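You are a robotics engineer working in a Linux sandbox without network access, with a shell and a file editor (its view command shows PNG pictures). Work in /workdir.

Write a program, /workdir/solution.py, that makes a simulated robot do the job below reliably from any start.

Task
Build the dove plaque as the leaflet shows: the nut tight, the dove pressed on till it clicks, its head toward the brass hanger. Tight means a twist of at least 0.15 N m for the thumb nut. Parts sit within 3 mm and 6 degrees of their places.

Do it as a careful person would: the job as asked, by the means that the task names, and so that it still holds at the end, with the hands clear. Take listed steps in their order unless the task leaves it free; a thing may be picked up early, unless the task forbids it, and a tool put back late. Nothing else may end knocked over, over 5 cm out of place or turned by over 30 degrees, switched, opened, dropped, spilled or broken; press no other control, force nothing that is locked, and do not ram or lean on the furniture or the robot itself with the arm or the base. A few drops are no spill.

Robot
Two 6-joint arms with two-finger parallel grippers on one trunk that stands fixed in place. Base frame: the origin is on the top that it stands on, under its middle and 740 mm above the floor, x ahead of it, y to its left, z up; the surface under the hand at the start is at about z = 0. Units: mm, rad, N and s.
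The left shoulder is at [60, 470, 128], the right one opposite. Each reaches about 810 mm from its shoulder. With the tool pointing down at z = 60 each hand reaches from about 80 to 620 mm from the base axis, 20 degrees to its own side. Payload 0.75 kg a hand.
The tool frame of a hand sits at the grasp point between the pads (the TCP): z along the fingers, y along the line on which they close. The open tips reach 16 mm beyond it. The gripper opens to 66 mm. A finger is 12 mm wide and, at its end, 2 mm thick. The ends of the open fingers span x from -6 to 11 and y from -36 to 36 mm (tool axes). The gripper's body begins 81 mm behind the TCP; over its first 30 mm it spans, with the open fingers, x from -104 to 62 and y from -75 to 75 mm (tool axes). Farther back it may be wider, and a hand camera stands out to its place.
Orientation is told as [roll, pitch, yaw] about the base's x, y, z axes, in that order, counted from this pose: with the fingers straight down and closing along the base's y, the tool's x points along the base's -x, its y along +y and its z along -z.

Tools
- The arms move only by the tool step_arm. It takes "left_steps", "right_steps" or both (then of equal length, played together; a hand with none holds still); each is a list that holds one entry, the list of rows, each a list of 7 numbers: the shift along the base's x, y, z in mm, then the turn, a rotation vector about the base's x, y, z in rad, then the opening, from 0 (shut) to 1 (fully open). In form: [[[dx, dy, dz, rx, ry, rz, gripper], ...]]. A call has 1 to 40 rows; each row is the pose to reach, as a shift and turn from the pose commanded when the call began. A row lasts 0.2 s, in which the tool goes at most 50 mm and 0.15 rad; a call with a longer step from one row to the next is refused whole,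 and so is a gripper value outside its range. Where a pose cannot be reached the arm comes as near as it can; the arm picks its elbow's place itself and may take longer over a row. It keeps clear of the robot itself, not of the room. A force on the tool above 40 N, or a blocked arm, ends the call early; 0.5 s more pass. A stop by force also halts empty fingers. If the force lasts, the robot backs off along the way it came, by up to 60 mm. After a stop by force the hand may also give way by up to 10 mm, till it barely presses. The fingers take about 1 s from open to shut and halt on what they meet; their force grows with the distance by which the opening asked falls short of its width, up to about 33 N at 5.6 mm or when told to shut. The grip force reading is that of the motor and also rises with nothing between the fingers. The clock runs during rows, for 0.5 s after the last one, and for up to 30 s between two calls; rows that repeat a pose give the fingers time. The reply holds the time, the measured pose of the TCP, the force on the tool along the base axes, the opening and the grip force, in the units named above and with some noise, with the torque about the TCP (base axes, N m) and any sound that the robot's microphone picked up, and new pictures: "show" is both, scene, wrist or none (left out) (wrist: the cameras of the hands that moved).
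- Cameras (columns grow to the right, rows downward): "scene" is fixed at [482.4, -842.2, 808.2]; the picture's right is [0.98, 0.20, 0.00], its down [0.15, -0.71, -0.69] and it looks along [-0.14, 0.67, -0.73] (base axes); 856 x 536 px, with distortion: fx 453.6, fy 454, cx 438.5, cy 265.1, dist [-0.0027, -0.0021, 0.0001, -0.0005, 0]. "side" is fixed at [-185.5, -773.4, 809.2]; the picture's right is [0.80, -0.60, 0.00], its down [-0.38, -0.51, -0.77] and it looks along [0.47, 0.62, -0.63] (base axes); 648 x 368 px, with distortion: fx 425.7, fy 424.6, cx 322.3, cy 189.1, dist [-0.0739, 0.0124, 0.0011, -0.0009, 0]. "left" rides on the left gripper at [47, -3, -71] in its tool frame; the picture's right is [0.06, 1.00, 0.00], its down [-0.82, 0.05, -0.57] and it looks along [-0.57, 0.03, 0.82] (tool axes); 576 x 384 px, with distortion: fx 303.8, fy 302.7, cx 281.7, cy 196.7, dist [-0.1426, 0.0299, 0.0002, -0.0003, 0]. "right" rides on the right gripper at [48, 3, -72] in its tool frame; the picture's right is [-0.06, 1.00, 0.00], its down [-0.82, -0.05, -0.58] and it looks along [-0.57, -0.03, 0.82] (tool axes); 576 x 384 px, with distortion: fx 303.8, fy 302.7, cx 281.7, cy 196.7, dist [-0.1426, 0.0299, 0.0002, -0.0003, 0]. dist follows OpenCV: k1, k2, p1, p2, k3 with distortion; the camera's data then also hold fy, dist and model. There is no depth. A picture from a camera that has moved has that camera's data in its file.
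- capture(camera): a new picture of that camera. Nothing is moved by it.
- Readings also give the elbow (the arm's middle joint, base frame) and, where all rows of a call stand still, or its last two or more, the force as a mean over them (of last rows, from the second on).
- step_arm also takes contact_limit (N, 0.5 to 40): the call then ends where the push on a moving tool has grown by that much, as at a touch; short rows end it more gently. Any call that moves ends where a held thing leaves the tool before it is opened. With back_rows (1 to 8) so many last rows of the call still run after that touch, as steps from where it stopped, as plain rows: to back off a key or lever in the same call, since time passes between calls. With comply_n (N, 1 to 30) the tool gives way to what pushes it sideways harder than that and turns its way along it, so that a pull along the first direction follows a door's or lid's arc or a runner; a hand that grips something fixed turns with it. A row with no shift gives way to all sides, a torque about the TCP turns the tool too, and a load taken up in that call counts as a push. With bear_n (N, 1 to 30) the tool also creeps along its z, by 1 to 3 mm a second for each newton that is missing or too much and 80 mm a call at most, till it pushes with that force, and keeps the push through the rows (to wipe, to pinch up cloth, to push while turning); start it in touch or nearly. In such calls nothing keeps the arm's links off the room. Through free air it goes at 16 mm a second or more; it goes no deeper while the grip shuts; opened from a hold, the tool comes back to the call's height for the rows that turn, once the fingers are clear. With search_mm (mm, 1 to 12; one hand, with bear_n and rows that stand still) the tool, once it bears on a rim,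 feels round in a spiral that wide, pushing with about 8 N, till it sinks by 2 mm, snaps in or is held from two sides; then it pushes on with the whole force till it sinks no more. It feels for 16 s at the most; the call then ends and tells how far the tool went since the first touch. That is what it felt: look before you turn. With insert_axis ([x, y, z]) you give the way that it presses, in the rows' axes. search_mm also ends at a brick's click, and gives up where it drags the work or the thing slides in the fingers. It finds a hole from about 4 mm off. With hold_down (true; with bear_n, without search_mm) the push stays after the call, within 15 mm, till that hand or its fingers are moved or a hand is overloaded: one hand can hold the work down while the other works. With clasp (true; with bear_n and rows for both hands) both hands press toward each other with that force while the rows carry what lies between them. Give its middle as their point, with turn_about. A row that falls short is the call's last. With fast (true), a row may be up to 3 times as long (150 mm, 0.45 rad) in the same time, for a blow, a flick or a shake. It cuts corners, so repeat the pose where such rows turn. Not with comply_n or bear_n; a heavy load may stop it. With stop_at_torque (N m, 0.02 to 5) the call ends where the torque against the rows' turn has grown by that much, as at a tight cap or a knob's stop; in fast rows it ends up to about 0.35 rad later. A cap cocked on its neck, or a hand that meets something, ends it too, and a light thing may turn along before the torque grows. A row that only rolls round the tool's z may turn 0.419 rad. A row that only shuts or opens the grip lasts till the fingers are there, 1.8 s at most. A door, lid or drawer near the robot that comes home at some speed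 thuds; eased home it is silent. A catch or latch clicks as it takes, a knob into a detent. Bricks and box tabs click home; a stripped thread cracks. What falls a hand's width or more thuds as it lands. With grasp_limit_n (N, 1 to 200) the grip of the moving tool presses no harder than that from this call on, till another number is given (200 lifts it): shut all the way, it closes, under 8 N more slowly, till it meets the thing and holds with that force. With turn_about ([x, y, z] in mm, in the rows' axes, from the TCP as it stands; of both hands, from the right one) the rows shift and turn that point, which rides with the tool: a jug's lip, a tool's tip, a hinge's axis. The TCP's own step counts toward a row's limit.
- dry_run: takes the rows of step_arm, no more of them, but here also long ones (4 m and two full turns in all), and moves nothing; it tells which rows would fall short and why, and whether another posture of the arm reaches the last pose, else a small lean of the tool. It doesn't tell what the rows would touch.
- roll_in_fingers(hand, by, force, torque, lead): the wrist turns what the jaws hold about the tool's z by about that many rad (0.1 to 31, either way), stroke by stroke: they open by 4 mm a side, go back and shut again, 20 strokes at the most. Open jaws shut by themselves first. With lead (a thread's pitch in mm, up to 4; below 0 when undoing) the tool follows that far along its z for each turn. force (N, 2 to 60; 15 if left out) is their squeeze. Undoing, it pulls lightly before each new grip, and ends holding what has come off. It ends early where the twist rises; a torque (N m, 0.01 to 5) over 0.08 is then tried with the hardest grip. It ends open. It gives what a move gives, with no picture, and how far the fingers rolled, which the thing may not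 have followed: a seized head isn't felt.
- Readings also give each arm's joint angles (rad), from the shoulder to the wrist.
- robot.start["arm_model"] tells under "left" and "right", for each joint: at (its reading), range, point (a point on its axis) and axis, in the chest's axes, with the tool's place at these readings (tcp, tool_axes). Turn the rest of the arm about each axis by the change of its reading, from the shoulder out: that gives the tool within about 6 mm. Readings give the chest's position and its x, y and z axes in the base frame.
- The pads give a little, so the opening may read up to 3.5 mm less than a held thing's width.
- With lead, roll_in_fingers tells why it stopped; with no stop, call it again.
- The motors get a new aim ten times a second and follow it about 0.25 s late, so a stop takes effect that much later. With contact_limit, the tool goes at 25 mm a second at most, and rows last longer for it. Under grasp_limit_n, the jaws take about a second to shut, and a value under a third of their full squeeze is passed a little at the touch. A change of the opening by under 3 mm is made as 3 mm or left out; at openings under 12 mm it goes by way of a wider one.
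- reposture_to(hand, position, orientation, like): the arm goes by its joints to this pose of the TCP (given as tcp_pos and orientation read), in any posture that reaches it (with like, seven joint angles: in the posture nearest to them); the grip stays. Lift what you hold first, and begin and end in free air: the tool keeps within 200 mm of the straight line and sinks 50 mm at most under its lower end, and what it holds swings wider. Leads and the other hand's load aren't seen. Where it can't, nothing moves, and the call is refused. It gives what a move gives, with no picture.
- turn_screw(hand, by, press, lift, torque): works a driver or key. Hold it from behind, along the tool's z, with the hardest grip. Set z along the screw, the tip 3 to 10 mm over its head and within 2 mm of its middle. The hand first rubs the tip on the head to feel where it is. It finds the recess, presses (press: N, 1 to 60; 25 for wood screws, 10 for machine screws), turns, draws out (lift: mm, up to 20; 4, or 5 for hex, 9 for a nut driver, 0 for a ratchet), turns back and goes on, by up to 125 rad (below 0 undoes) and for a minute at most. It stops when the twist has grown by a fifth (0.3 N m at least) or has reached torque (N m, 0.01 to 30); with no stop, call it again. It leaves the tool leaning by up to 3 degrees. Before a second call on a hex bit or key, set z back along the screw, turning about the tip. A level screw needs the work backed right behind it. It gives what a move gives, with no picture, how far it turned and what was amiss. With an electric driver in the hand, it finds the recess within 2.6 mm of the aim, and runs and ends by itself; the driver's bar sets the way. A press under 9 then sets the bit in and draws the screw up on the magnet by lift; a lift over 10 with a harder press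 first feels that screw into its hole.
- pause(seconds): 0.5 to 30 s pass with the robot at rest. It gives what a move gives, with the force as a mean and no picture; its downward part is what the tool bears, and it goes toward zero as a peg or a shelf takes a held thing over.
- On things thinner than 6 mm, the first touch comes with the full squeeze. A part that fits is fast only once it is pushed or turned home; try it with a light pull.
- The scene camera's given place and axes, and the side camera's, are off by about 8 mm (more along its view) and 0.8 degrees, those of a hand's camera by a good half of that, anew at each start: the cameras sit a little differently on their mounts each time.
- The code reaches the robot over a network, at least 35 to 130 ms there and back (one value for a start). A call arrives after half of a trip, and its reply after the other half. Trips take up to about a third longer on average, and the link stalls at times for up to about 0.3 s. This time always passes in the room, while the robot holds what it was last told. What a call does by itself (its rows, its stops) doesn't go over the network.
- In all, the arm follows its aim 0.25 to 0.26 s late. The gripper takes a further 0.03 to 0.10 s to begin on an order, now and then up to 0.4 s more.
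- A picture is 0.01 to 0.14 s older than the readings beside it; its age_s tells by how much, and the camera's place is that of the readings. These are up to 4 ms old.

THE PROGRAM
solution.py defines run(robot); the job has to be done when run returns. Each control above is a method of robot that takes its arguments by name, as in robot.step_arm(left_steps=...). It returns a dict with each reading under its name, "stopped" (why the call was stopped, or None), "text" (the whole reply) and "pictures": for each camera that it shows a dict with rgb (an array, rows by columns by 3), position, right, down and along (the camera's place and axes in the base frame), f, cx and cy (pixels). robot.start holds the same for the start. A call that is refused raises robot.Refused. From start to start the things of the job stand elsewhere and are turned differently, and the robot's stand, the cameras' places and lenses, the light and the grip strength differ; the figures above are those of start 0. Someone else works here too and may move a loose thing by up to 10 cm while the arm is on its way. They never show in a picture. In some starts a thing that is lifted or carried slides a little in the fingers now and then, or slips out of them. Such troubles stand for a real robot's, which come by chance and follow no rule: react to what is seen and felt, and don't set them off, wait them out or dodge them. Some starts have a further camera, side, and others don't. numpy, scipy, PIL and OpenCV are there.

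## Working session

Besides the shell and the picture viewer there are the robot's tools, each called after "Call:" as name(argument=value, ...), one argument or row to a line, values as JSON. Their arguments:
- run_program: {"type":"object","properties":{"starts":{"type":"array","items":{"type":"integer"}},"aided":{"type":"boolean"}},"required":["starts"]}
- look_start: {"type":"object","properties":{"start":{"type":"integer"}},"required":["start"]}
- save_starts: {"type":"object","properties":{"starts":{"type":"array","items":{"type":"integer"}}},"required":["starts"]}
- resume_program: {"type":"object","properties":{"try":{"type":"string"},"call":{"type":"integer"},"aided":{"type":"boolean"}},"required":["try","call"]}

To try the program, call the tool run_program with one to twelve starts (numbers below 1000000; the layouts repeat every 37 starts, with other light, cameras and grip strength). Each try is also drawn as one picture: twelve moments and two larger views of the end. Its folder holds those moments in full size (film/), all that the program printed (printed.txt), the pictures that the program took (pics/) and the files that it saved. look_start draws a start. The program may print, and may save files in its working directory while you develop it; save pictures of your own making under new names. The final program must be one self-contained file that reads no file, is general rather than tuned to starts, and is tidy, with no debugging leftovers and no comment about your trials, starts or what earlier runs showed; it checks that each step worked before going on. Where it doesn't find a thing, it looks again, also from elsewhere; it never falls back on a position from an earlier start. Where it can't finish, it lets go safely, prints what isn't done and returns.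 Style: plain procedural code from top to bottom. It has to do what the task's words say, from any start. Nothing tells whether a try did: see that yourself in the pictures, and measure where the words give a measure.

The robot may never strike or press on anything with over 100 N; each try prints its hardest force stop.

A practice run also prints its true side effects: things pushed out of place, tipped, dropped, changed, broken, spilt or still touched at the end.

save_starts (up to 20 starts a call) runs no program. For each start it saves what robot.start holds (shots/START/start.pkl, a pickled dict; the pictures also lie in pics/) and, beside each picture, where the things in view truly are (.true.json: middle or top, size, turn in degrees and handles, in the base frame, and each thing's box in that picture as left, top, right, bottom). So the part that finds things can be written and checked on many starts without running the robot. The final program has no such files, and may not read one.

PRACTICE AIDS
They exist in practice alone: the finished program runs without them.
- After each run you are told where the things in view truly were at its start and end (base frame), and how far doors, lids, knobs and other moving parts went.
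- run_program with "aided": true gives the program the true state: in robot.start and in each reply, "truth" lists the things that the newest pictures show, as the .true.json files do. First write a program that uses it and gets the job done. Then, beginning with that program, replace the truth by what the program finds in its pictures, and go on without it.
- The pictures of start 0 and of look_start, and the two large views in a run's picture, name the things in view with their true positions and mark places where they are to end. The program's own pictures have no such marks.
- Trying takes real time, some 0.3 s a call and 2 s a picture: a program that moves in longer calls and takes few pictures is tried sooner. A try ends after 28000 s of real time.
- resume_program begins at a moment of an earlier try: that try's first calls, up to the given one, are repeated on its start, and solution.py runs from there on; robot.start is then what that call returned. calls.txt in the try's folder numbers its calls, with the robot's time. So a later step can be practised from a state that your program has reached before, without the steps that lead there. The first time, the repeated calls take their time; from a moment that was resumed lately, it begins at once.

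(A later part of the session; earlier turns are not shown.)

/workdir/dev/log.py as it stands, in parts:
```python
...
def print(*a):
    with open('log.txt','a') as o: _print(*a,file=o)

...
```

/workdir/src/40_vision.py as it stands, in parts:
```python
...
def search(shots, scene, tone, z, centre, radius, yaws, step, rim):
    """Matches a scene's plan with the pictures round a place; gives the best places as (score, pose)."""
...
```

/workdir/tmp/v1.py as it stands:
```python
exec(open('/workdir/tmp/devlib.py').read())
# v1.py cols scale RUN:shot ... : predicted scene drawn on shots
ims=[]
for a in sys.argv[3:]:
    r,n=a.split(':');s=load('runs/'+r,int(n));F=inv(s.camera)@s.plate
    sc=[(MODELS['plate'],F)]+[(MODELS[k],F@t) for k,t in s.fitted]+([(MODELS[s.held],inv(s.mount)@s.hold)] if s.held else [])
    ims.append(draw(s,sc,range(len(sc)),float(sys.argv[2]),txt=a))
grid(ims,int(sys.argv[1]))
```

Call:
run_program(
  starts=[1,2,3,4,5,10],
  aided=true,
)

```text
start 1: the program ran to its end; ended at 1692 s after 1066 calls; force stops 0; side effects: none; picture: runs/025_start1/film.png
truly, at the start (base frame, mm): back plate middle [412.0, -43.0, 31.0], turned -80.0 degrees; long ray middle [234.0, 1.0, 6.0], turned 116.0 degrees; long ray middle [183.0, 351.0, 6.0], turned 171.0 degrees; long ray middle [238.0, 162.0, 6.0], turned 179.0 degrees; long ray middle [406.0, 108.0, 6.0], turned 8.0 degrees; long ray middle [405.0, 198.0, 6.0], turned -151.0 degrees; long ray middle [434.0, 286.0, 6.0], turned 18.0 degrees; short ray middle [327.0, -260.0, 6.0], turned -59.0 degrees; short ray middle [424.0, -315.0, 6.0], turned 83.0 degrees; short ray middle [425.0, -228.0, 6.0], turned 173.0 degrees; short ray middle [549.0, -257.0, 6.0],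 turned 54.0 degrees; short ray middle [212.0, -209.0, 6.0], turned 157.0 degrees; short ray middle [262.0, -418.0, 6.0], turned -140.0 degrees; clamp disc middle [558.0, -398.0, 9.0], turned -139.0 degrees; thumb nut middle [592.0, -516.0, 6.0], turned 97.0 degrees; wooden dove middle [406.0, 432.0, 9.0], turned -116.0 degrees
truly, at the end (base frame, mm): back plate middle [249.0, -7.0, 31.0], turned -99.0 degrees; long ray middle [215.0, -91.0, 15.0], turned -98.0 degrees; long ray middle [146.0, -34.0, 15.0], turned -160.0 degrees; long ray middle [310.0, 29.0, 15.0], turned 21.0 degrees; long ray middle [159.0, 52.0, 15.0], turned 141.0 degrees; long ray middle [297.0, -58.0, 15.0], turned -38.0 degrees; long ray middle [241.0, 84.0, 15.0], turned 81.0 degrees; short ray middle [254.0, -70.0, 15.0], turned -68.0 degrees; short ray middle [202.0, 64.0, 15.0], turned 111.0 degrees; short ray middle [298.0, -14.0, 15.0], turned -8.0 degrees; short ray middle [157.0, 7.0, 15.0], turned 173.0 degrees; short ray middle [273.0, 53.0, 15.0], turned 50.0 degrees; short ray middle [183.0, -60.0, 15.0], turned -128.0 degrees; clamp disc middle [227.0, -3.0, 30.0], turned -68.0 degrees; thumb nut middle [227.0, -3.0, 44.0], turned 153.0 degrees; wooden dove middle [239.0, 237.0, 9.0], turned -97.0 degrees

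start 2: the program ran to its end; ended at 610 s after 340 calls; force stops 0; side effects: none; picture: runs/025_start2/film.png
truly, at the start (base frame, mm): back plate middle [348.0, -37.0, 31.0], turned -77.0 degrees; long ray middle [113.0, 28.0, 6.0], turned 133.0 degrees; long ray middle [196.0, 230.0, 6.0], turned -79.0 degrees; long ray middle [270.0, 400.0, 6.0], turned 151.0 degrees; long ray middle [299.0, 147.0, 6.0], turned -175.0 degrees; long ray middle [339.0, 221.0, 6.0], turned 18.0 degrees; long ray middle [372.0, 300.0, 6.0], turned 23.0 degrees; short ray middle [182.0, -69.0, 6.0], turned 146.0 degrees; short ray middle [338.0, -471.0, 6.0], turned -83.0 degrees; short ray middle [372.0, -216.0, 6.0], turned 18.0 degrees; short ray middle [301.0, -384.0, 6.0], turned 141.0 degrees; short ray middle [514.0, -163.0, 6.0], turned 125.0 degrees; short ray middle [493.0, -262.0, 6.0], turned -177.0 degrees; clamp disc middle [466.0, -459.0, 9.0], turned -103.0 degrees; thumb nut middle [274.0, -221.0, 6.0], turned -33.0 degrees; wooden dove middle [54.0, 299.0, 9.0], turned -126.0 degrees
truly, at the end (base frame, mm): back plate middle [252.0, -14.0, 31.0], turned -102.0 degrees; long ray middle [148.0, -37.0, 15.0], turned -162.0 degrees; long ray middle [196.0, 230.0, 6.0], turned -79.0 degrees; long ray middle [157.0, 25.0, 22.0], turned 158.0 degrees; long ray middle [240.0, 288.0, 6.0], turned 91.0 degrees; long ray middle [339.0, 221.0, 6.0], turned 18.0 degrees; long ray middle [372.0, 300.0, 6.0], turned 23.0 degrees; short ray middle [175.0, -196.0, 6.0], turned -156.0 degrees; short ray middle [338.0, -471.0, 6.0], turned -83.0 degrees; short ray middle [372.0, -216.0, 6.0], turned 18.0 degrees; short ray middle [301.0, -384.0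, 6.0], turned 141.0 degrees; short ray middle [514.0, -163.0, 6.0], turned 125.0 degrees; short ray middle [493.0, -262.0, 6.0], turned -177.0 degrees; clamp disc middle [466.0, -459.0, 9.0], turned -103.0 degrees; thumb nut middle [274.0, -221.0, 6.0], turned -33.0 degrees; wooden dove middle [54.0, 299.0, 9.0], turned -126.0 degrees

start 3: the program ran to its end; ended at 1130 s after 745 calls; force stops 0; side effects: none; picture: runs/025_start3/film.png
truly, at the start (base frame, mm): back plate middle [371.0, -60.0, 31.0], turned -76.0 degrees; long ray middle [346.0, 133.0, 6.0], turned 5.0 degrees; long ray middle [126.0, 149.0, 6.0], turned -27.0 degrees; long ray middle [431.0, 95.0, 6.0], turned -164.0 degrees; long ray middle [163.0, -53.0, 6.0], turned -107.0 degrees; long ray middle [353.0, 192.0, 6.0], turned 10.0 degrees; long ray middle [300.0, 282.0, 6.0], turned -1.0 degrees; short ray middle [210.0, -216.0, 6.0], turned -58.0 degrees; short ray middle [421.0, -196.0, 6.0], turned 2.0 degrees; short ray middle [354.0, -498.0, 6.0], turned 137.0 degrees; short ray middle [181.0, -421.0, 6.0], turned -94.0 degrees; short ray middle [282.0, -341.0, 6.0], turned -15.0 degrees; short ray middle [379.0, -336.0, 6.0], turned 83.0 degrees; clamp disc middle [661.0, -425.0, 9.0], turned 24.0 degrees; thumb nut middle [448.0, -448.0, 6.0], turned 8.0 degrees; wooden dove middle [103.0, 303.0, 9.0], turned -149.0 degrees
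truly, at the end (base frame, mm): back plate middle [248.0, -6.0, 31.0], turned -100.0 degrees; long ray middle [160.0, 54.0, 15.0], turned 140.0 degrees; long ray middle [309.0, 27.0, 15.0], turned 20.0 degrees; long ray middle [293.0, -59.0, 15.0], turned -41.0 degrees; long ray middle [12.0, 181.0, 6.0], turned 122.0 degrees; long ray middle [144.0, -31.0, 15.0], turned -160.0 degrees; long ray middle [243.0, 83.0, 15.0], turned 79.0 degrees; short ray middle [210.0, -216.0, 6.0], turned -58.0 degrees; short ray middle [421.0, -196.0, 6.0], turned 2.0 degrees; short ray middle [354.0, -498.0, 6.0], turned 137.0 degrees; short ray middle [181.0, -421.0, 6.0], turned -94.0 degrees; short ray middle [282.0, -341.0, 6.0], turned -15.0 degrees; short ray middle [379.0, -336.0, 6.0], turned 83.0 degrees; clamp disc middle [661.0, -425.0, 9.0], turned 24.0 degrees; thumb nut middle [448.0, -448.0, 6.0], turned 8.0 degrees; wooden dove middle [103.0, 303.0, 9.0], turned -149.0 degrees

start 4: the program ran to its end; ended at 643 s after 393 calls; force stops 0; side effects: none; picture: runs/025_start4/film.png
truly, at the start (base frame, mm): back plate middle [389.0, -55.0, 31.0], turned -100.0 degrees; long ray middle [308.0, 365.0, 6.0], turned -38.0 degrees; long ray middle [244.0, 132.0, 6.0], turned -46.0 degrees; long ray middle [147.0, 231.0, 6.0], turned -65.0 degrees; long ray middle [630.0, 184.0, 6.0], turned -100.0 degrees; long ray middle [419.0, 178.0, 6.0], turned -30.0 degrees; long ray middle [466.0, 268.0, 6.0], turned -30.0 degrees; short ray middle [247.0, -256.0, 6.0], turned -69.0 degrees; short ray middle [176.0, -61.0, 6.0], turned -17.0 degrees; short ray middle [121.0, -255.0, 6.0], turned -22.0 degrees; short ray middle [383.0, -255.0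, 6.0], turned 123.0 degrees; short ray middle [464.0, -436.0, 6.0], turned -91.0 degrees; short ray middle [307.0, -173.0, 6.0], turned 171.0 degrees; clamp disc middle [366.0, -405.0, 9.0], turned -168.0 degrees; thumb nut middle [454.0, -295.0, 6.0], turned -161.0 degrees; wooden dove middle [495.0, 380.0, 9.0], turned -98.0 degrees
truly, at the end (base frame, mm): back plate middle [249.0, -4.0, 31.0], turned -100.0 degrees; long ray middle [212.0, -86.0, 15.0], turned -100.0 degrees; long ray middle [309.0, 30.0, 15.0], turned 22.0 degrees; long ray middle [147.0, 231.0, 6.0], turned -65.0 degrees; long ray middle [144.0, -27.0, 17.0], turned -160.0 degrees; long ray middle [243.0, 85.0, 15.0], turned 80.0 degrees; long ray middle [161.0, 56.0, 15.0], turned 140.0 degrees; short ray middle [247.0, -256.0, 6.0], turned -69.0 degrees; short ray middle [116.0, -177.0, 6.0], turned -58.0 degrees; short ray middle [121.0, -255.0, 6.0], turned -22.0 degrees; short ray middle [383.0, -255.0, 6.0], turned 123.0 degrees; short ray middle [464.0, -436.0, 6.0], turned -91.0 degrees; short ray middle [307.0, -173.0, 6.0], turned 171.0 degrees; clamp disc middle [366.0, -405.0, 9.0], turned -168.0 degrees; thumb nut middle [454.0, -295.0, 6.0], turned -161.0 degrees; wooden dove middle [495.0, 380.0, 9.0], turned -98.0 degrees

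start 5: the program ran to its end; ended at 1949 s after 1157 calls; force stops 0; side effects: none; picture: runs/025_start5/film.png
truly, at the start (base frame, mm): back plate middle [279.0, 46.0, 31.0], turned -124.0 degrees; long ray middle [351.0, 505.0, 6.0], turned -14.0 degrees; long ray middle [195.0, 298.0, 6.0], turned 178.0 degrees; long ray middle [304.0, 389.0, 6.0], turned -41.0 degrees; long ray middle [421.0, 161.0, 6.0], turned -33.0 degrees; long ray middle [309.0, 210.0, 6.0], turned 0.0 degrees; long ray middle [359.0, 278.0, 6.0], turned -35.0 degrees; short ray middle [95.0, 101.0, 6.0], turned -45.0 degrees; short ray middle [246.0, -108.0, 6.0], turned -12.0 degrees; short ray middle [184.0, -184.0, 6.0], turned 25.0 degrees; short ray middle [84.0, -45.0, 6.0], turned 104.0 degrees; short ray middle [43.0, -214.0, 6.0], turned -29.0 degrees; short ray middle [162.0, -255.0, 6.0], turned -24.0 degrees; clamp disc middle [-52.0, -299.0, 9.0], turned 115.0 degrees; thumb nut middle [162.0, -61.0, 6.0], turned 105.0 degrees; wooden dove middle [664.0, 364.0, 9.0], turned -81.0 degrees
truly, at the end (base frame, mm): back plate middle [252.0, 5.0, 31.0], turned -95.0 degrees; long ray middle [150.0, -30.0, 15.0], turned -156.0 degrees; long ray middle [223.0, -81.0, 15.0], turned -94.0 degrees; long ray middle [309.0, 44.0, 15.0], turned 25.0 degrees; long ray middle [302.0, -44.0, 15.0], turned -35.0 degrees; long ray middle [237.0, 94.0, 15.0], turned 86.0 degrees; long ray middle [158.0, 57.0, 15.0], turned 145.0 degrees; short ray middle [270.0, 66.0, 15.0], turned 57.0 degrees; short ray middle [159.0, 12.0, 15.0], turned 177.0 degrees; short ray middle [261.0, -58.0, 15.0], turned -65.0 degrees; short ray middle [302.0, 0.0, 15.0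], turned -5.0 degrees; short ray middle [200.0, 71.0, 15.0], turned 115.0 degrees; short ray middle [189.0, -53.0, 15.0], turned -125.0 degrees; clamp disc middle [230.0, 6.0, 30.0], turned 52.0 degrees; thumb nut middle [230.0, 7.0, 44.0], turned 64.0 degrees; wooden dove middle [227.0, 7.0, 62.0], turned -95.0 degrees

start 10: the program ran to its end; ended at 1709 s after 953 calls; force stops 0; side effects: none; picture: runs/025_start10/film.png
truly, at the start (base frame, mm): back plate middle [302.0, -60.0, 31.0], turned -88.0 degrees; long ray middle [196.0, 81.0, 6.0], turned 31.0 degrees; long ray middle [119.0, 139.0, 6.0], turned -177.0 degrees; long ray middle [395.0, 190.0, 6.0], turned -166.0 degrees; long ray middle [351.0, 119.0, 6.0], turned 21.0 degrees; long ray middle [275.0, 267.0, 6.0], turned 116.0 degrees; long ray middle [110.0, 281.0, 6.0], turned -100.0 degrees; short ray middle [144.0, -349.0, 6.0], turned 80.0 degrees; short ray middle [631.0, -522.0, 6.0], turned -1.0 degrees; short ray middle [383.0, -274.0, 6.0], turned -100.0 degrees; short ray middle [132.0, -166.0, 6.0], turned 66.0 degrees; short ray middle [534.0, -126.0, 6.0], turned 128.0 degrees; short ray middle [462.0, -426.0, 6.0], turned 8.0 degrees; clamp disc middle [613.0, -380.0, 9.0], turned -87.0 degrees; thumb nut middle [323.0, -351.0, 6.0], turned -174.0 degrees; wooden dove middle [426.0, 307.0, 9.0], turned 90.0 degrees
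truly, at the end (base frame, mm): back plate middle [270.0, -2.0, 31.0], turned -94.0 degrees; long ray middle [242.0, -87.0, 15.0], turned -94.0 degrees; long ray middle [170.0, -39.0, 15.0], turned -153.0 degrees; long ray middle [321.0, -49.0, 15.0], turned -34.0 degrees; long ray middle [177.0, 51.0, 15.0], turned 144.0 degrees; long ray middle [327.0, 37.0, 15.0], turned 25.0 degrees; long ray middle [255.0, 87.0, 15.0], turned 86.0 degrees; short ray middle [320.0, -6.0, 15.0], turned -6.0 degrees; short ray middle [279.0, -65.0, 15.0], turned -65.0 degrees; short ray middle [217.0, 65.0, 15.0], turned 116.0 degrees; short ray middle [177.0, 5.0, 15.0], turned 177.0 degrees; short ray middle [289.0, 59.0, 15.0], turned 56.0 degrees; short ray middle [208.0, -59.0, 15.0], turned -124.0 degrees; clamp disc middle [248.0, 0.0, 30.0], turned -18.0 degrees; thumb nut middle [248.0, 0.0, 44.0], turned -116.0 degrees; wooden dove middle [426.0, 307.0, 9.0], turned 90.0 degrees
```

```bash
cd /workdir; ls runs/025_start5 | grep -v -E '^(shot|ck)'; for d in runs/025_*; do echo == $d; grep -E "MISHAP|STOPPED|Stopped|CRASH|built|Error" $d/log.txt | cut -c1-150; done
```

```text
calls.pkl
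calls.txt
film
film.png
log.txt
pics
printed.txt
sends.pkl
solution.py
== runs/025_start1
MISHAP the back plate is not where it was call 614
MISHAP the back plate is not where it was call 658
MISHAP the back plate is not where it was call 690
  [call 860 step_arm STOPPED: stopped in row 8 (left hand): the torque grew by the amount asked; the commanded pose is now the measured one ]
MISHAP the back plate is not where it was call 901
MISHAP the back plate is not where it was call 947
MISHAP the back plate is not where it was call 983
MISHAP the back plate is not where it was call 1028
MISHAP the back plate is not where it was call 1064
Stopped, because the back plate is not where it was. Not done: 1 x dove to be put on
== runs/025_start10
MISHAP the long ray does not lie flat in its slot call 158
MISHAP the long ray does not lie flat in its slot call 243
MISHAP the short ray cannot be put in as it is held call 457
MISHAP the back plate is not where it was call 553
MISHAP the back plate is not where it was call 622
MISHAP the back plate is not where it was call 711
  [call 798 step_arm STOPPED: stopped in row 6 (left hand): the torque grew by the amount asked; the commanded pose is now the measured one ]
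MISHAP the back plate is not where it was call 831
MISHAP the back plate is not where it was call 861
MISHAP the back plate is not where it was call 891
MISHAP the back plate is not where it was call 921
MISHAP the back plate is not where it was call 951
Stopped, because the back plate is not where it was. Not done: 1 x dove to be put on
== runs/025_start2
MISHAP the long ray cannot be put in as it is held call 139
MISHAP the long ray does not lie flat in its slot call 196
MISHAP the long ray does not lie flat in its slot call 235
MISHAP the long ray does not lie flat in its slot call 287
MISHAP the long ray does not lie flat in its slot call 328
  [call 336 step_arm STOPPED: stopped in row 6 (right hand): the held thing left the tool; the commanded pose is now the measured one ]
MISHAP the right arm was stopped: stopped in row 6 (right hand): the held thing left the tool; the commanded pose is now the measured one call 336
Stopped, because the right arm was stopped: stopped in row 6 (right hand): the held thing left the tool; the commanded pose is now the measured one. N
== runs/025_start3
MISHAP the long ray does not lie flat in its slot call 161
  [call 184 step_arm STOPPED: stopped in row 8 (left hand): the held thing left the tool; the commanded pose is now the measured one ]
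MISHAP the left arm was stopped: stopped in row 8 (left hand): the held thing left the tool; the commanded pose is now the measured one call 184
MISHAP the long ray cannot be put in as it is held call 351
MISHAP a long ray is missing call 407
MISHAP a long ray is missing call 491
MISHAP a long ray is missing call 575
MISHAP a long ray is missing call 659
MISHAP a long ray is missing call 743
Stopped, because a long ray is missing. Not done: 1 x long ray to be put on; 6 x short ray to be put on; 1 x disc to be put on; 1 x nut to be put on; 
== runs/025_start4
MISHAP the long ray does not lie flat in its slot call 294
MISHAP the long ray does not lie flat in its slot call 340
MISHAP the long ray does not lie flat in its slot call 386
MISHAP the long ray lies otherwise than was thought call 390
MISHAP the long ray lies otherwise than was thought call 392
Stopped, because the long ray lies otherwise than was thought. Not done: 2 x long ray to be put on; 6 x short ray to be put on; 1 x disc to be put on;
== runs/025_start5
MISHAP the long ray does not lie flat in its slot call 191
MISHAP the long ray does not lie flat in its slot call 251
MISHAP the long ray does not lie flat in its slot call 296
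MISHAP the long ray does not lie flat in its slot call 339
MISHAP the long ray does not lie flat in its slot call 401
MISHAP the long ray does not lie flat in its slot call 584
MISHAP the long ray does not lie flat in its slot call 618
MISHAP the back plate is not where it was call 925
  [call 1082 step_arm STOPPED: stopped in row 8 (left hand): the torque grew by the amount asked; the commanded pose is now the measured one ]
The plaque is built.
```

```bash
cd /workdir && cat > tmp/ry.py <<'E'
import re,sys,glob
# ry.py GLOB [kind] : one line per insertion
for d in sorted(glob.glob('runs/'+sys.argv[1])):
    t=open(d+'/log.txt').read();print('==',d)
    for b in t.split('\ntake ')[1:]:
        if '\n slot' not in b or (len(sys.argv)>2 and not b.startswith(sys.argv[2])): continue
        def v(k): return [[float(x) for x in m.split()] for m in re.findall(r'\n  '+k+r' \[([^\]]*)\]',b)]
        f=lambda k,i=-1,ix=(0,2):'/'.join('%.1f'%v(k)[i][j] if j<3 else '%d'%v(k)[i][j] for j in ix) if v(k) else '-'
        ck=re.search(r'CHECK (\d+) share (\S+) tipped (\S+) \[([^\]]*)\] ?(?:TRUE \S+\s+(.*))?',b);h=re.search(r'\n  home .*? z (.*)',b)
        print(b[0],b.split()[2][0],re.search(r'slot (\d+) reach (\d+)',b).groups(),'miss',len(v('miss')),'poke',len(v('poked')),'seen',f('seen',-1,(0,2,4)),'push',f('pushed'),'sunk',f('sunk'),'home',f('home',-1,(0,2,4)),h and h.group(1).replace('tilt ','').replace('.0 ',' '),'|',ck and (ck.group(1)+' '+ck.group(2)+' '+ck.group(3)+' x'+ck.group(4).split()[0]+' '+(ck.group(5) or '').replace('tilt ','')),'BAD' if 'MISHAP' in b else '')
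E
python3 tmp/ry.py '025_*' long | tr -d "'(),"
```

```text
== runs/025_start1
l r 9 412 miss 6 poke 0 seen 0.7/1.6/-47 push -0.8/0.7 sunk -2.7/0.6 home -3.1/0.5/-17 16 2 r 87.2 | 37 1.00 0.59 x-0.42 z 15.0 0 r 87.2 
l l 3 424 miss 2 poke 0 seen 1.3/3.2/-40 push -0.3/2.2 sunk -4.0/-0.1 home -2.7/1.3/-6 15 0 r 87.3 | 42 1.00 0.48 x-0.22 z 15.0 0 r 87.4 
l l 5 430 miss 3 poke 0 seen 1.0/4.2/-21 push 0.3/1.2 sunk -3.5/0.7 home -0.9/7.9/78 15 1 r 86.3 | 47 1.00 0.81 x0.06 z 15.0 0 r 86.3 
l l 1 507 miss 2 poke 0 seen 1.6/4.4/-18 push -1.5/2.6 sunk -1.7/2.5 home 0.1/1.9/11 15 0 r 87.3 | 54 1.00 0.68 x-0.01 z 15.0 0 r 87.3 
l l 7 511 miss 4 poke 1 seen -1.3/1.3/-50 push -1.8/1.3 sunk -3.1/-0.3 home -2.6/1.1/-5 15 1 r 86.4 | 60 0.97 0.80 x-0.56 z 15.0 0 r 86.6 
l l 11 573 miss 3 poke 0 seen 0.1/4.1/-31 push -2.3/1.6 sunk -3.8/0.9 home -0.7/2.2/16 15 0 r 87.7 | 65 1.00 0.44 x-0.23 z 15.0 0 r 86.9 
== runs/025_start10
l l 5 435 miss 2 poke 0 seen 2.2/5.1/-11 push -1.8/5.0 sunk -4.8/1.3 home 1.5/4.9/69 15 0 r 87.0 | 38 0.95 0.82 x-1.12 z 15.0 3 r 87.6 
l l 3 441 miss 2 poke 0 seen 0.4/-12.9/-228 push -0.6/-14.1 sunk -3.5/-13.5 home -2.7/-13.3/-214 17 1 r 86.7 | 43 0.88 0.87 x-3.31 z 16.0 11 r 88.7 BAD
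l r 9 421 miss 3 poke 0 seen 1.5/1.8/-35 push -0.7/0.3 sunk -2.5/0.3 home -0.2/2.2/17 15 1 r 87.9 | 49 1.00 0.64 x-0.79 z 15.0 0 r 87.9 
l l 3 440 miss 1 poke 0 seen 1.8/2.4/-36 push -1.3/2.2 sunk -3.0/-0.3 home -3.1/-15.0/-207 15 1 r 87.1 | 54 0.95 0.64 x-0.62 z 15.0 0 r 88.1 
l l 1 520 miss 1 poke 0 seen -1.9/-13.2/-232 push -1.9/-13.5 sunk -4.2/-13.3 home -3.0/-13.1/-214 17 1 r 86.9 | 59 0.79 0.73 x-3.01 z 16.0 11 r 88.2 BAD
l r 7 445 miss 1 poke 0 seen 1.4/5.6/49 push 0.9/3.7 sunk -3.5/4.3 home -0.2/1.5/14 15 0 r 87.0 | 65 0.95 0.80 x-1.05 z 15.0 2 r 87.7 
l l 1 517 miss 2 poke 0 seen -1.9/-12.5/-225 push -2.1/-13.2 sunk -4.4/-13.2 home -3.7/-13.2/-214 16 1 r 86.9 | 70 1.00 0.49 x-0.16 z 15.0 0 r 86.9 
l l 11 583 miss 2 poke 0 seen -0.5/3.5/-29 push -1.9/3.4 sunk -4.2/0.9 home -1.2/0.8/-7 16 0 r 87.5 | 75 0.76 0.50 x-0.39 z 15.0 0 r 87.5 
== runs/025_start2
l r 7 448 miss 4 poke 0 seen 1.4/5.8/38 push - sunk - home - None | None BAD
l r 7 449 miss 3 poke 0 seen 1.1/2.8/-23 push -0.9/2.5 sunk -3.9/-0.5 home 0.0/-0.5/-3 15 1 r 87.1 | 45 1.00 0.84 x-0.67 z 15.0 0 r 87.1 
l l 5 427 miss 2 poke 0 seen 1.8/0.3/-37 push -1.1/0.0 sunk -2.5/-0.1 home 0.4/0.6/-8 16 1 r 87.3 | 50 0.75 0.98 x4.05 z 16.0 11 r 88.0 BAD
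l l 5 430 miss 6 poke 0 seen 2.3/2.2/-34 push -0.3/1.1 sunk -2.0/-0.4 home -0.0/0.6/-3 16 1 r 87.8 | 56 0.67 1.00 x2.58 z 16.0 11 r 89.2 BAD
l l 5 431 miss 8 poke 0 seen 2.8/4.0/-8 push 2.5/2.0 sunk -2.5/3.1 home 1.1/5.6/71 16 4 r 90.6 | 64 0.46 1.00 x-3.45 z 16.0 11 r 91.3 BAD
l l 5 437 miss 6 poke 0 seen 3.6/2.2/-23 push -0.2/1.1 sunk -3.5/0.2 home -1.6/-13.6/-173 16 1 r 87.0 | 70 0.74 0.98 x3.94 z 16.0 11 r 88.4 BAD
== runs/025_start3
l l 3 424 miss 5 poke 0 seen 2.2/4.0/-9 push -0.8/3.8 sunk -2.0/0.9 home -0.6/0.7/1 15 1 r 87.6 | 38 1.00 0.46 x-0.48 z 15.0 0 r 87.6 
l l 5 426 miss 2 poke 0 seen 2.5/3.0/-47 push -1.0/2.6 sunk -3.5/-0.1 home -0.7/-0.7/-33 16 2 r 87.3 | 43 0.61 0.99 x2.6 z 16.0 11 r 88.7 BAD
l l 5 428 miss 0 poke 0 seen - push - sunk - home - None | None BAD
l l 5 428 miss 2 poke 0 seen 1.5/1.8/-33 push 0.5/0.8 sunk -2.0/0.1 home -0.2/1.6/22 15 1 r 87.4 | 92 0.99 0.64 x-0.84 z 15.0 0 r 87.4 
l l 1 505 miss 3 poke 0 seen 0.7/4.7/-31 push -0.2/3.5 sunk -1.9/0.5 home 0.0/0.7/-5 15 1 r 86.9 | 97 1.00 0.35 x-0.19 z 15.0 0 r 86.9 
l l 7 509 miss 3 poke 0 seen 1.2/6.9/9 push - sunk - home - None | None BAD
l l 7 508 miss 3 poke 1 seen -0.2/4.9/-19 push -0.7/5.0 sunk -2.0/0.4 home 2.2/3.1/54 15 1 r 87.1 | 108 0.97 0.68 x-0.84 z 15.0 0 r 87.1 
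l l 11 571 miss 3 poke 0 seen -0.1/5.7/-26 push -1.1/5.5 sunk -2.4/0.2 home -0.1/0.7/-4 16 0 r 87.6 | 113 0.99 0.43 x-0.37 z 15.0 0 r 87.6 BAD
== runs/025_start4
l l 9 574 miss 4 poke 0 seen 0.2/4.0/-31 push -1.4/3.7 sunk -4.2/0.4 home -2.4/-4.7/-67 15 0 r 88.2 | 65 0.99 0.58 x-0.94 z 15.0 0 r 88.2 
l l 3 423 miss 5 poke 0 seen 1.8/3.2/-34 push -1.1/1.8 sunk -3.6/0.1 home -2.6/0.0/-16 15 1 r 87.4 | 70 0.97 0.42 x-0.86 z 15.0 0 r 87.6 
l l 5 427 miss 3 poke 0 seen 4.4/4.4/1 push 0.4/3.4 sunk -3.0/2.4 home 3.1/4.0/68 15 0 r 87.7 | 75 1.00 0.78 x-0.7 z 15.0 0 r 87.7 
l l 1 508 miss 1 poke 0 seen 0.3/4.0/-37 push 0.1/3.7 sunk -1.3/-0.6 home -0.0/-0.1/-7 15 0 r 87.3 | 80 1.00 0.51 x-0.33 z 15.0 0 r 87.3 
l l 7 511 miss 3 poke 0 seen 0.8/3.5/-20 push -0.7/3.5 sunk -2.9/-0.7 home -1.6/2.2/72 16 7 r 86.6 | 85 0.76 0.85 x0.79 z 16.0 7 r 86.6 BAD
l l 7 510 miss 2 poke 0 seen 0.1/3.7/2 push 0.0/3.9 sunk -0.2/4.6 home -0.9/7.2/51 19 3 r 87.6 | 91 0.63 0.99 x2.42 z 16.0 11 r 89.5 BAD
l l 7 507 miss 2 poke 0 seen 2.6/5.7/-2 push -0.7/5.8 sunk -0.7/5.0 home -4.8/5.2/36 20 6 r 85.6 | 97 0.25 0.24 x-2.87 z 17.0 11 r 87.5 BAD
== runs/025_start5
l l 7 564 miss 2 poke 0 seen 0.4/4.1/-38 push -0.5/3.4 sunk -4.4/0.5 home -0.5/0.2/-13 16 1 r 87.6 | 40 0.93 0.43 x-0.28 z 15.0 0 r 87.6 
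l l 1 412 miss 3 poke 0 seen 1.5/2.0/-48 push -1.6/2.4 sunk -4.1/-1.0 home -2.0/-1.4/-31 15 1 r 87.5 | 45 0.73 0.99 x3.62 z 16.0 11 r 88.6 BAD
l l 1 415 miss 3 poke 0 seen 0.3/2.5/-61 push -1.2/1.4 sunk -2.6/-2.8 home -2.3/-3.0/-52 16 1 r 86.7 | 51 1.00 0.87 x-0.29 z 15.0 0 r 86.7 
l l 3 419 miss 4 poke 0 seen -0.8/-4.6/-152 push -0.4/-5.6 sunk -2.4/-6.0 home -1.7/-5.7/-142 18 3 r 87.6 | 56 0.49 0.94 x-3.47 z 16.0 11 r 90.6 BAD
l l 3 420 miss 2 poke 1 seen 0.1/1.4/1 push -2.9/1.9 sunk -3.6/0.2 home -2.4/0.6/18 16 4 r 88.4 | 62 0.72 0.97 x3.41 z 16.0 11 r 89.2 BAD
l l 3 425 miss 5 poke 0 seen 2.2/3.2/-24 push -0.9/3.8 sunk -2.7/0.1 home -2.6/-6.1/-87 15 1 r 87.1 | 69 0.83 0.91 x0.13 z 15.0 0 r 87.0 BAD
l l 3 418 miss 6 poke 0 seen 1.9/2.7/-25 push -0.9/2.6 sunk -2.5/1.9 home -0.7/2.3/9 16 0 r 87.3 | 77 0.72 0.99 x3.34 z 16.0 11 r 88.7 BAD
l l 3 423 miss 4 poke 0 seen 2.3/1.7/-23 push -1.2/2.2 sunk -3.1/0.2 home -0.5/-0.1/-2 16 1 r 86.7 | 83 0.97 0.94 x-0.78 z 15.0 0 r 87.5 
l l 11 494 miss 3 poke 0 seen 1.4/3.1/-29 push -0.8/4.1 sunk -2.2/0.4 home -0.5/0.2/-6 15 1 r 86.9 | 88 0.98 0.38 x-0.14 z 15.0 0 r 87.3 
l l 5 505 miss 4 poke 0 seen 1.1/4.5/-7 push -0.6/4.7 sunk -2.3/0.9 home 0.5/0.6/14 15 1 r 87.0 | 93 1.00 0.73 x-0.71 z 15.0 0 r 87.5 
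l l 9 564 miss 3 poke 0 seen -0.3/1.7/-16 push -0.3/1.7 sunk -2.0/0.9 home -0.3/0.7/-5 15 0 r 86.7 | 98 1.00 0.72 x-0.29 z 15.0 0 r 86.9 
l l 1 415 miss 3 poke 0 seen -0.6/2.8/-55 push 0.2/0.7 sunk -2.3/-1.0 home -2.3/-1.2/-52 17 1 r 87.3 | 109 0.73 0.97 x3.83 z 16.0 11 r 89.1 BAD
l l 1 416 miss 2 poke 0 seen 0.7/1.6/-66 push -0.8/0.9 sunk -2.8/-0.5 home -2.3/-0.6/-49 18 1 r 87.2 | 115 0.74 0.95 x3.77 z 16.0 11 r 89.1 BAD
l l 1 416 miss 2 poke 0 seen 1.4/3.2/-40 push 0.2/1.7 sunk -1.9/-0.1 home -0.7/-0.1/-24 16 1 r 87.3 | 121 1.00 0.63 x0.02 z 15.0 0 r 87.3 
l r 7 418 miss 4 poke 0 seen 1.6/3.5/-30 push -1.9/2.3 sunk -4.6/1.1 home -1.1/2.3/15 15 0 r 87.8 | 126 0.91 0.39 x-0.36 z 15.0 0 r 87.8 
```

```bash
cd /workdir && grep -h "  held" runs/025_start10/log.txt | head -24 | cut -c1-120; python3 tmp/v1.py 3 0.9 025_start10:40 025_start10:41 025_start10:53 025_start2:40 025_start2:69 025_start5:53
```

```text
  held 35 share 0.80 0.80 n 70 [  1.06   0.06   0.02  -0.04  21.87 -20.25] 18.4
  held 36 share 0.62 0.84 n 71 [ 1.05  0.04  0.92  1.48 29.53 -2.25] 18.3
  held 37 share 0.62 0.84 n 71 [ 1.03  0.44  0.92 -2.12 47.94 12.93] 18.3
  held 40 share 0.73 0.73 n 58 [ 0.22  0.09  0.03  0.46 -3.42 -7.81] 18.5
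  held 41 share 0.56 0.71 n 54 [  -4.56   -0.03   -5.6    -0.78 -187.72    4.3 ] 18.5
  held 42 share 0.88 0.88 n 37 [-0.24 -0.11  0.   -0.05 -2.32  1.94] 18.5
  held 46 share 0.91 0.91 n 60 [  0.87   0.35  -0.     2.72  12.85 -22.35] 18.3
  held 47 share 0.89 0.89 n 59 [ 0.01 -0.02  0.01  2.37  9.73  0.79] 18.3
  held 48 share 0.84 0.84 n 54 [ 0.6  -0.22  0.01  2.86 33.74  0.28] 18.3
  held 51 share 0.72 0.72 n 63 [ 0.12  0.05  0.02  2.04 -0.39  0.48] 18.6
  held 52 share 0.65 0.65 n 56 [-0.22  0.08  0.01  0.7  -2.87 -0.77] 18.6
  held 53 share 0.65 0.82 n 33 [  -4.71   -0.2    -5.88   -1.05 -193.49   10.23] 18.6
  held 56 share 0.72 0.72 n 61 [ 0.2   0.21 -0.   -0.37  5.05 13.51] 18.5
  held 57 share 0.65 0.90 n 38 [  -5.14   -0.49   -5.69   -0.63 -207.1     7.2 ] 18.5
  held 58 share 0.85 0.85 n 35 [ 0.12 -0.01  0.   -0.17  4.34  0.65] 18.5
  held 62 share 0.95 0.95 n 57 [ 0.4   0.2   0.01  2.51 17.5  -9.42] 18.3
  held 63 share 0.97 0.97 n 59 [ 0.08 -0.04 -0.01  1.97 64.01  2.52] 18.3
  held 64 share 0.85 0.85 n 53 [  0.87  -0.11   0.01   2.19 -65.23  -4.08] 18.1
  held 67 share 0.62 0.62 n 53 [ 0.4   0.35  0.02 -0.31 14.2  -5.37] 18.1
  held 68 share 0.67 0.86 n 37 [  -5.12   -0.37   -6.01    0.3  -195.44    0.68] 18.1
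  held 69 share 0.84 0.84 n 36 [-0.27 -0.09  0.01  0.09 -4.19  2.79] 18.1
  held 72 share 0.86 0.86 n 75 [ -0.13   0.31   0.     0.31   3.35 -14.31] 18.4
  held 73 share 0.83 0.83 n 67 [-0.33  0.04  0.02  0.83 -5.51 -3.63] 18.4
  held 74 share 0.82 0.82 n 67 [-0.13  0.03  0.03  0.47 -0.32 -1.51] 18.3
```

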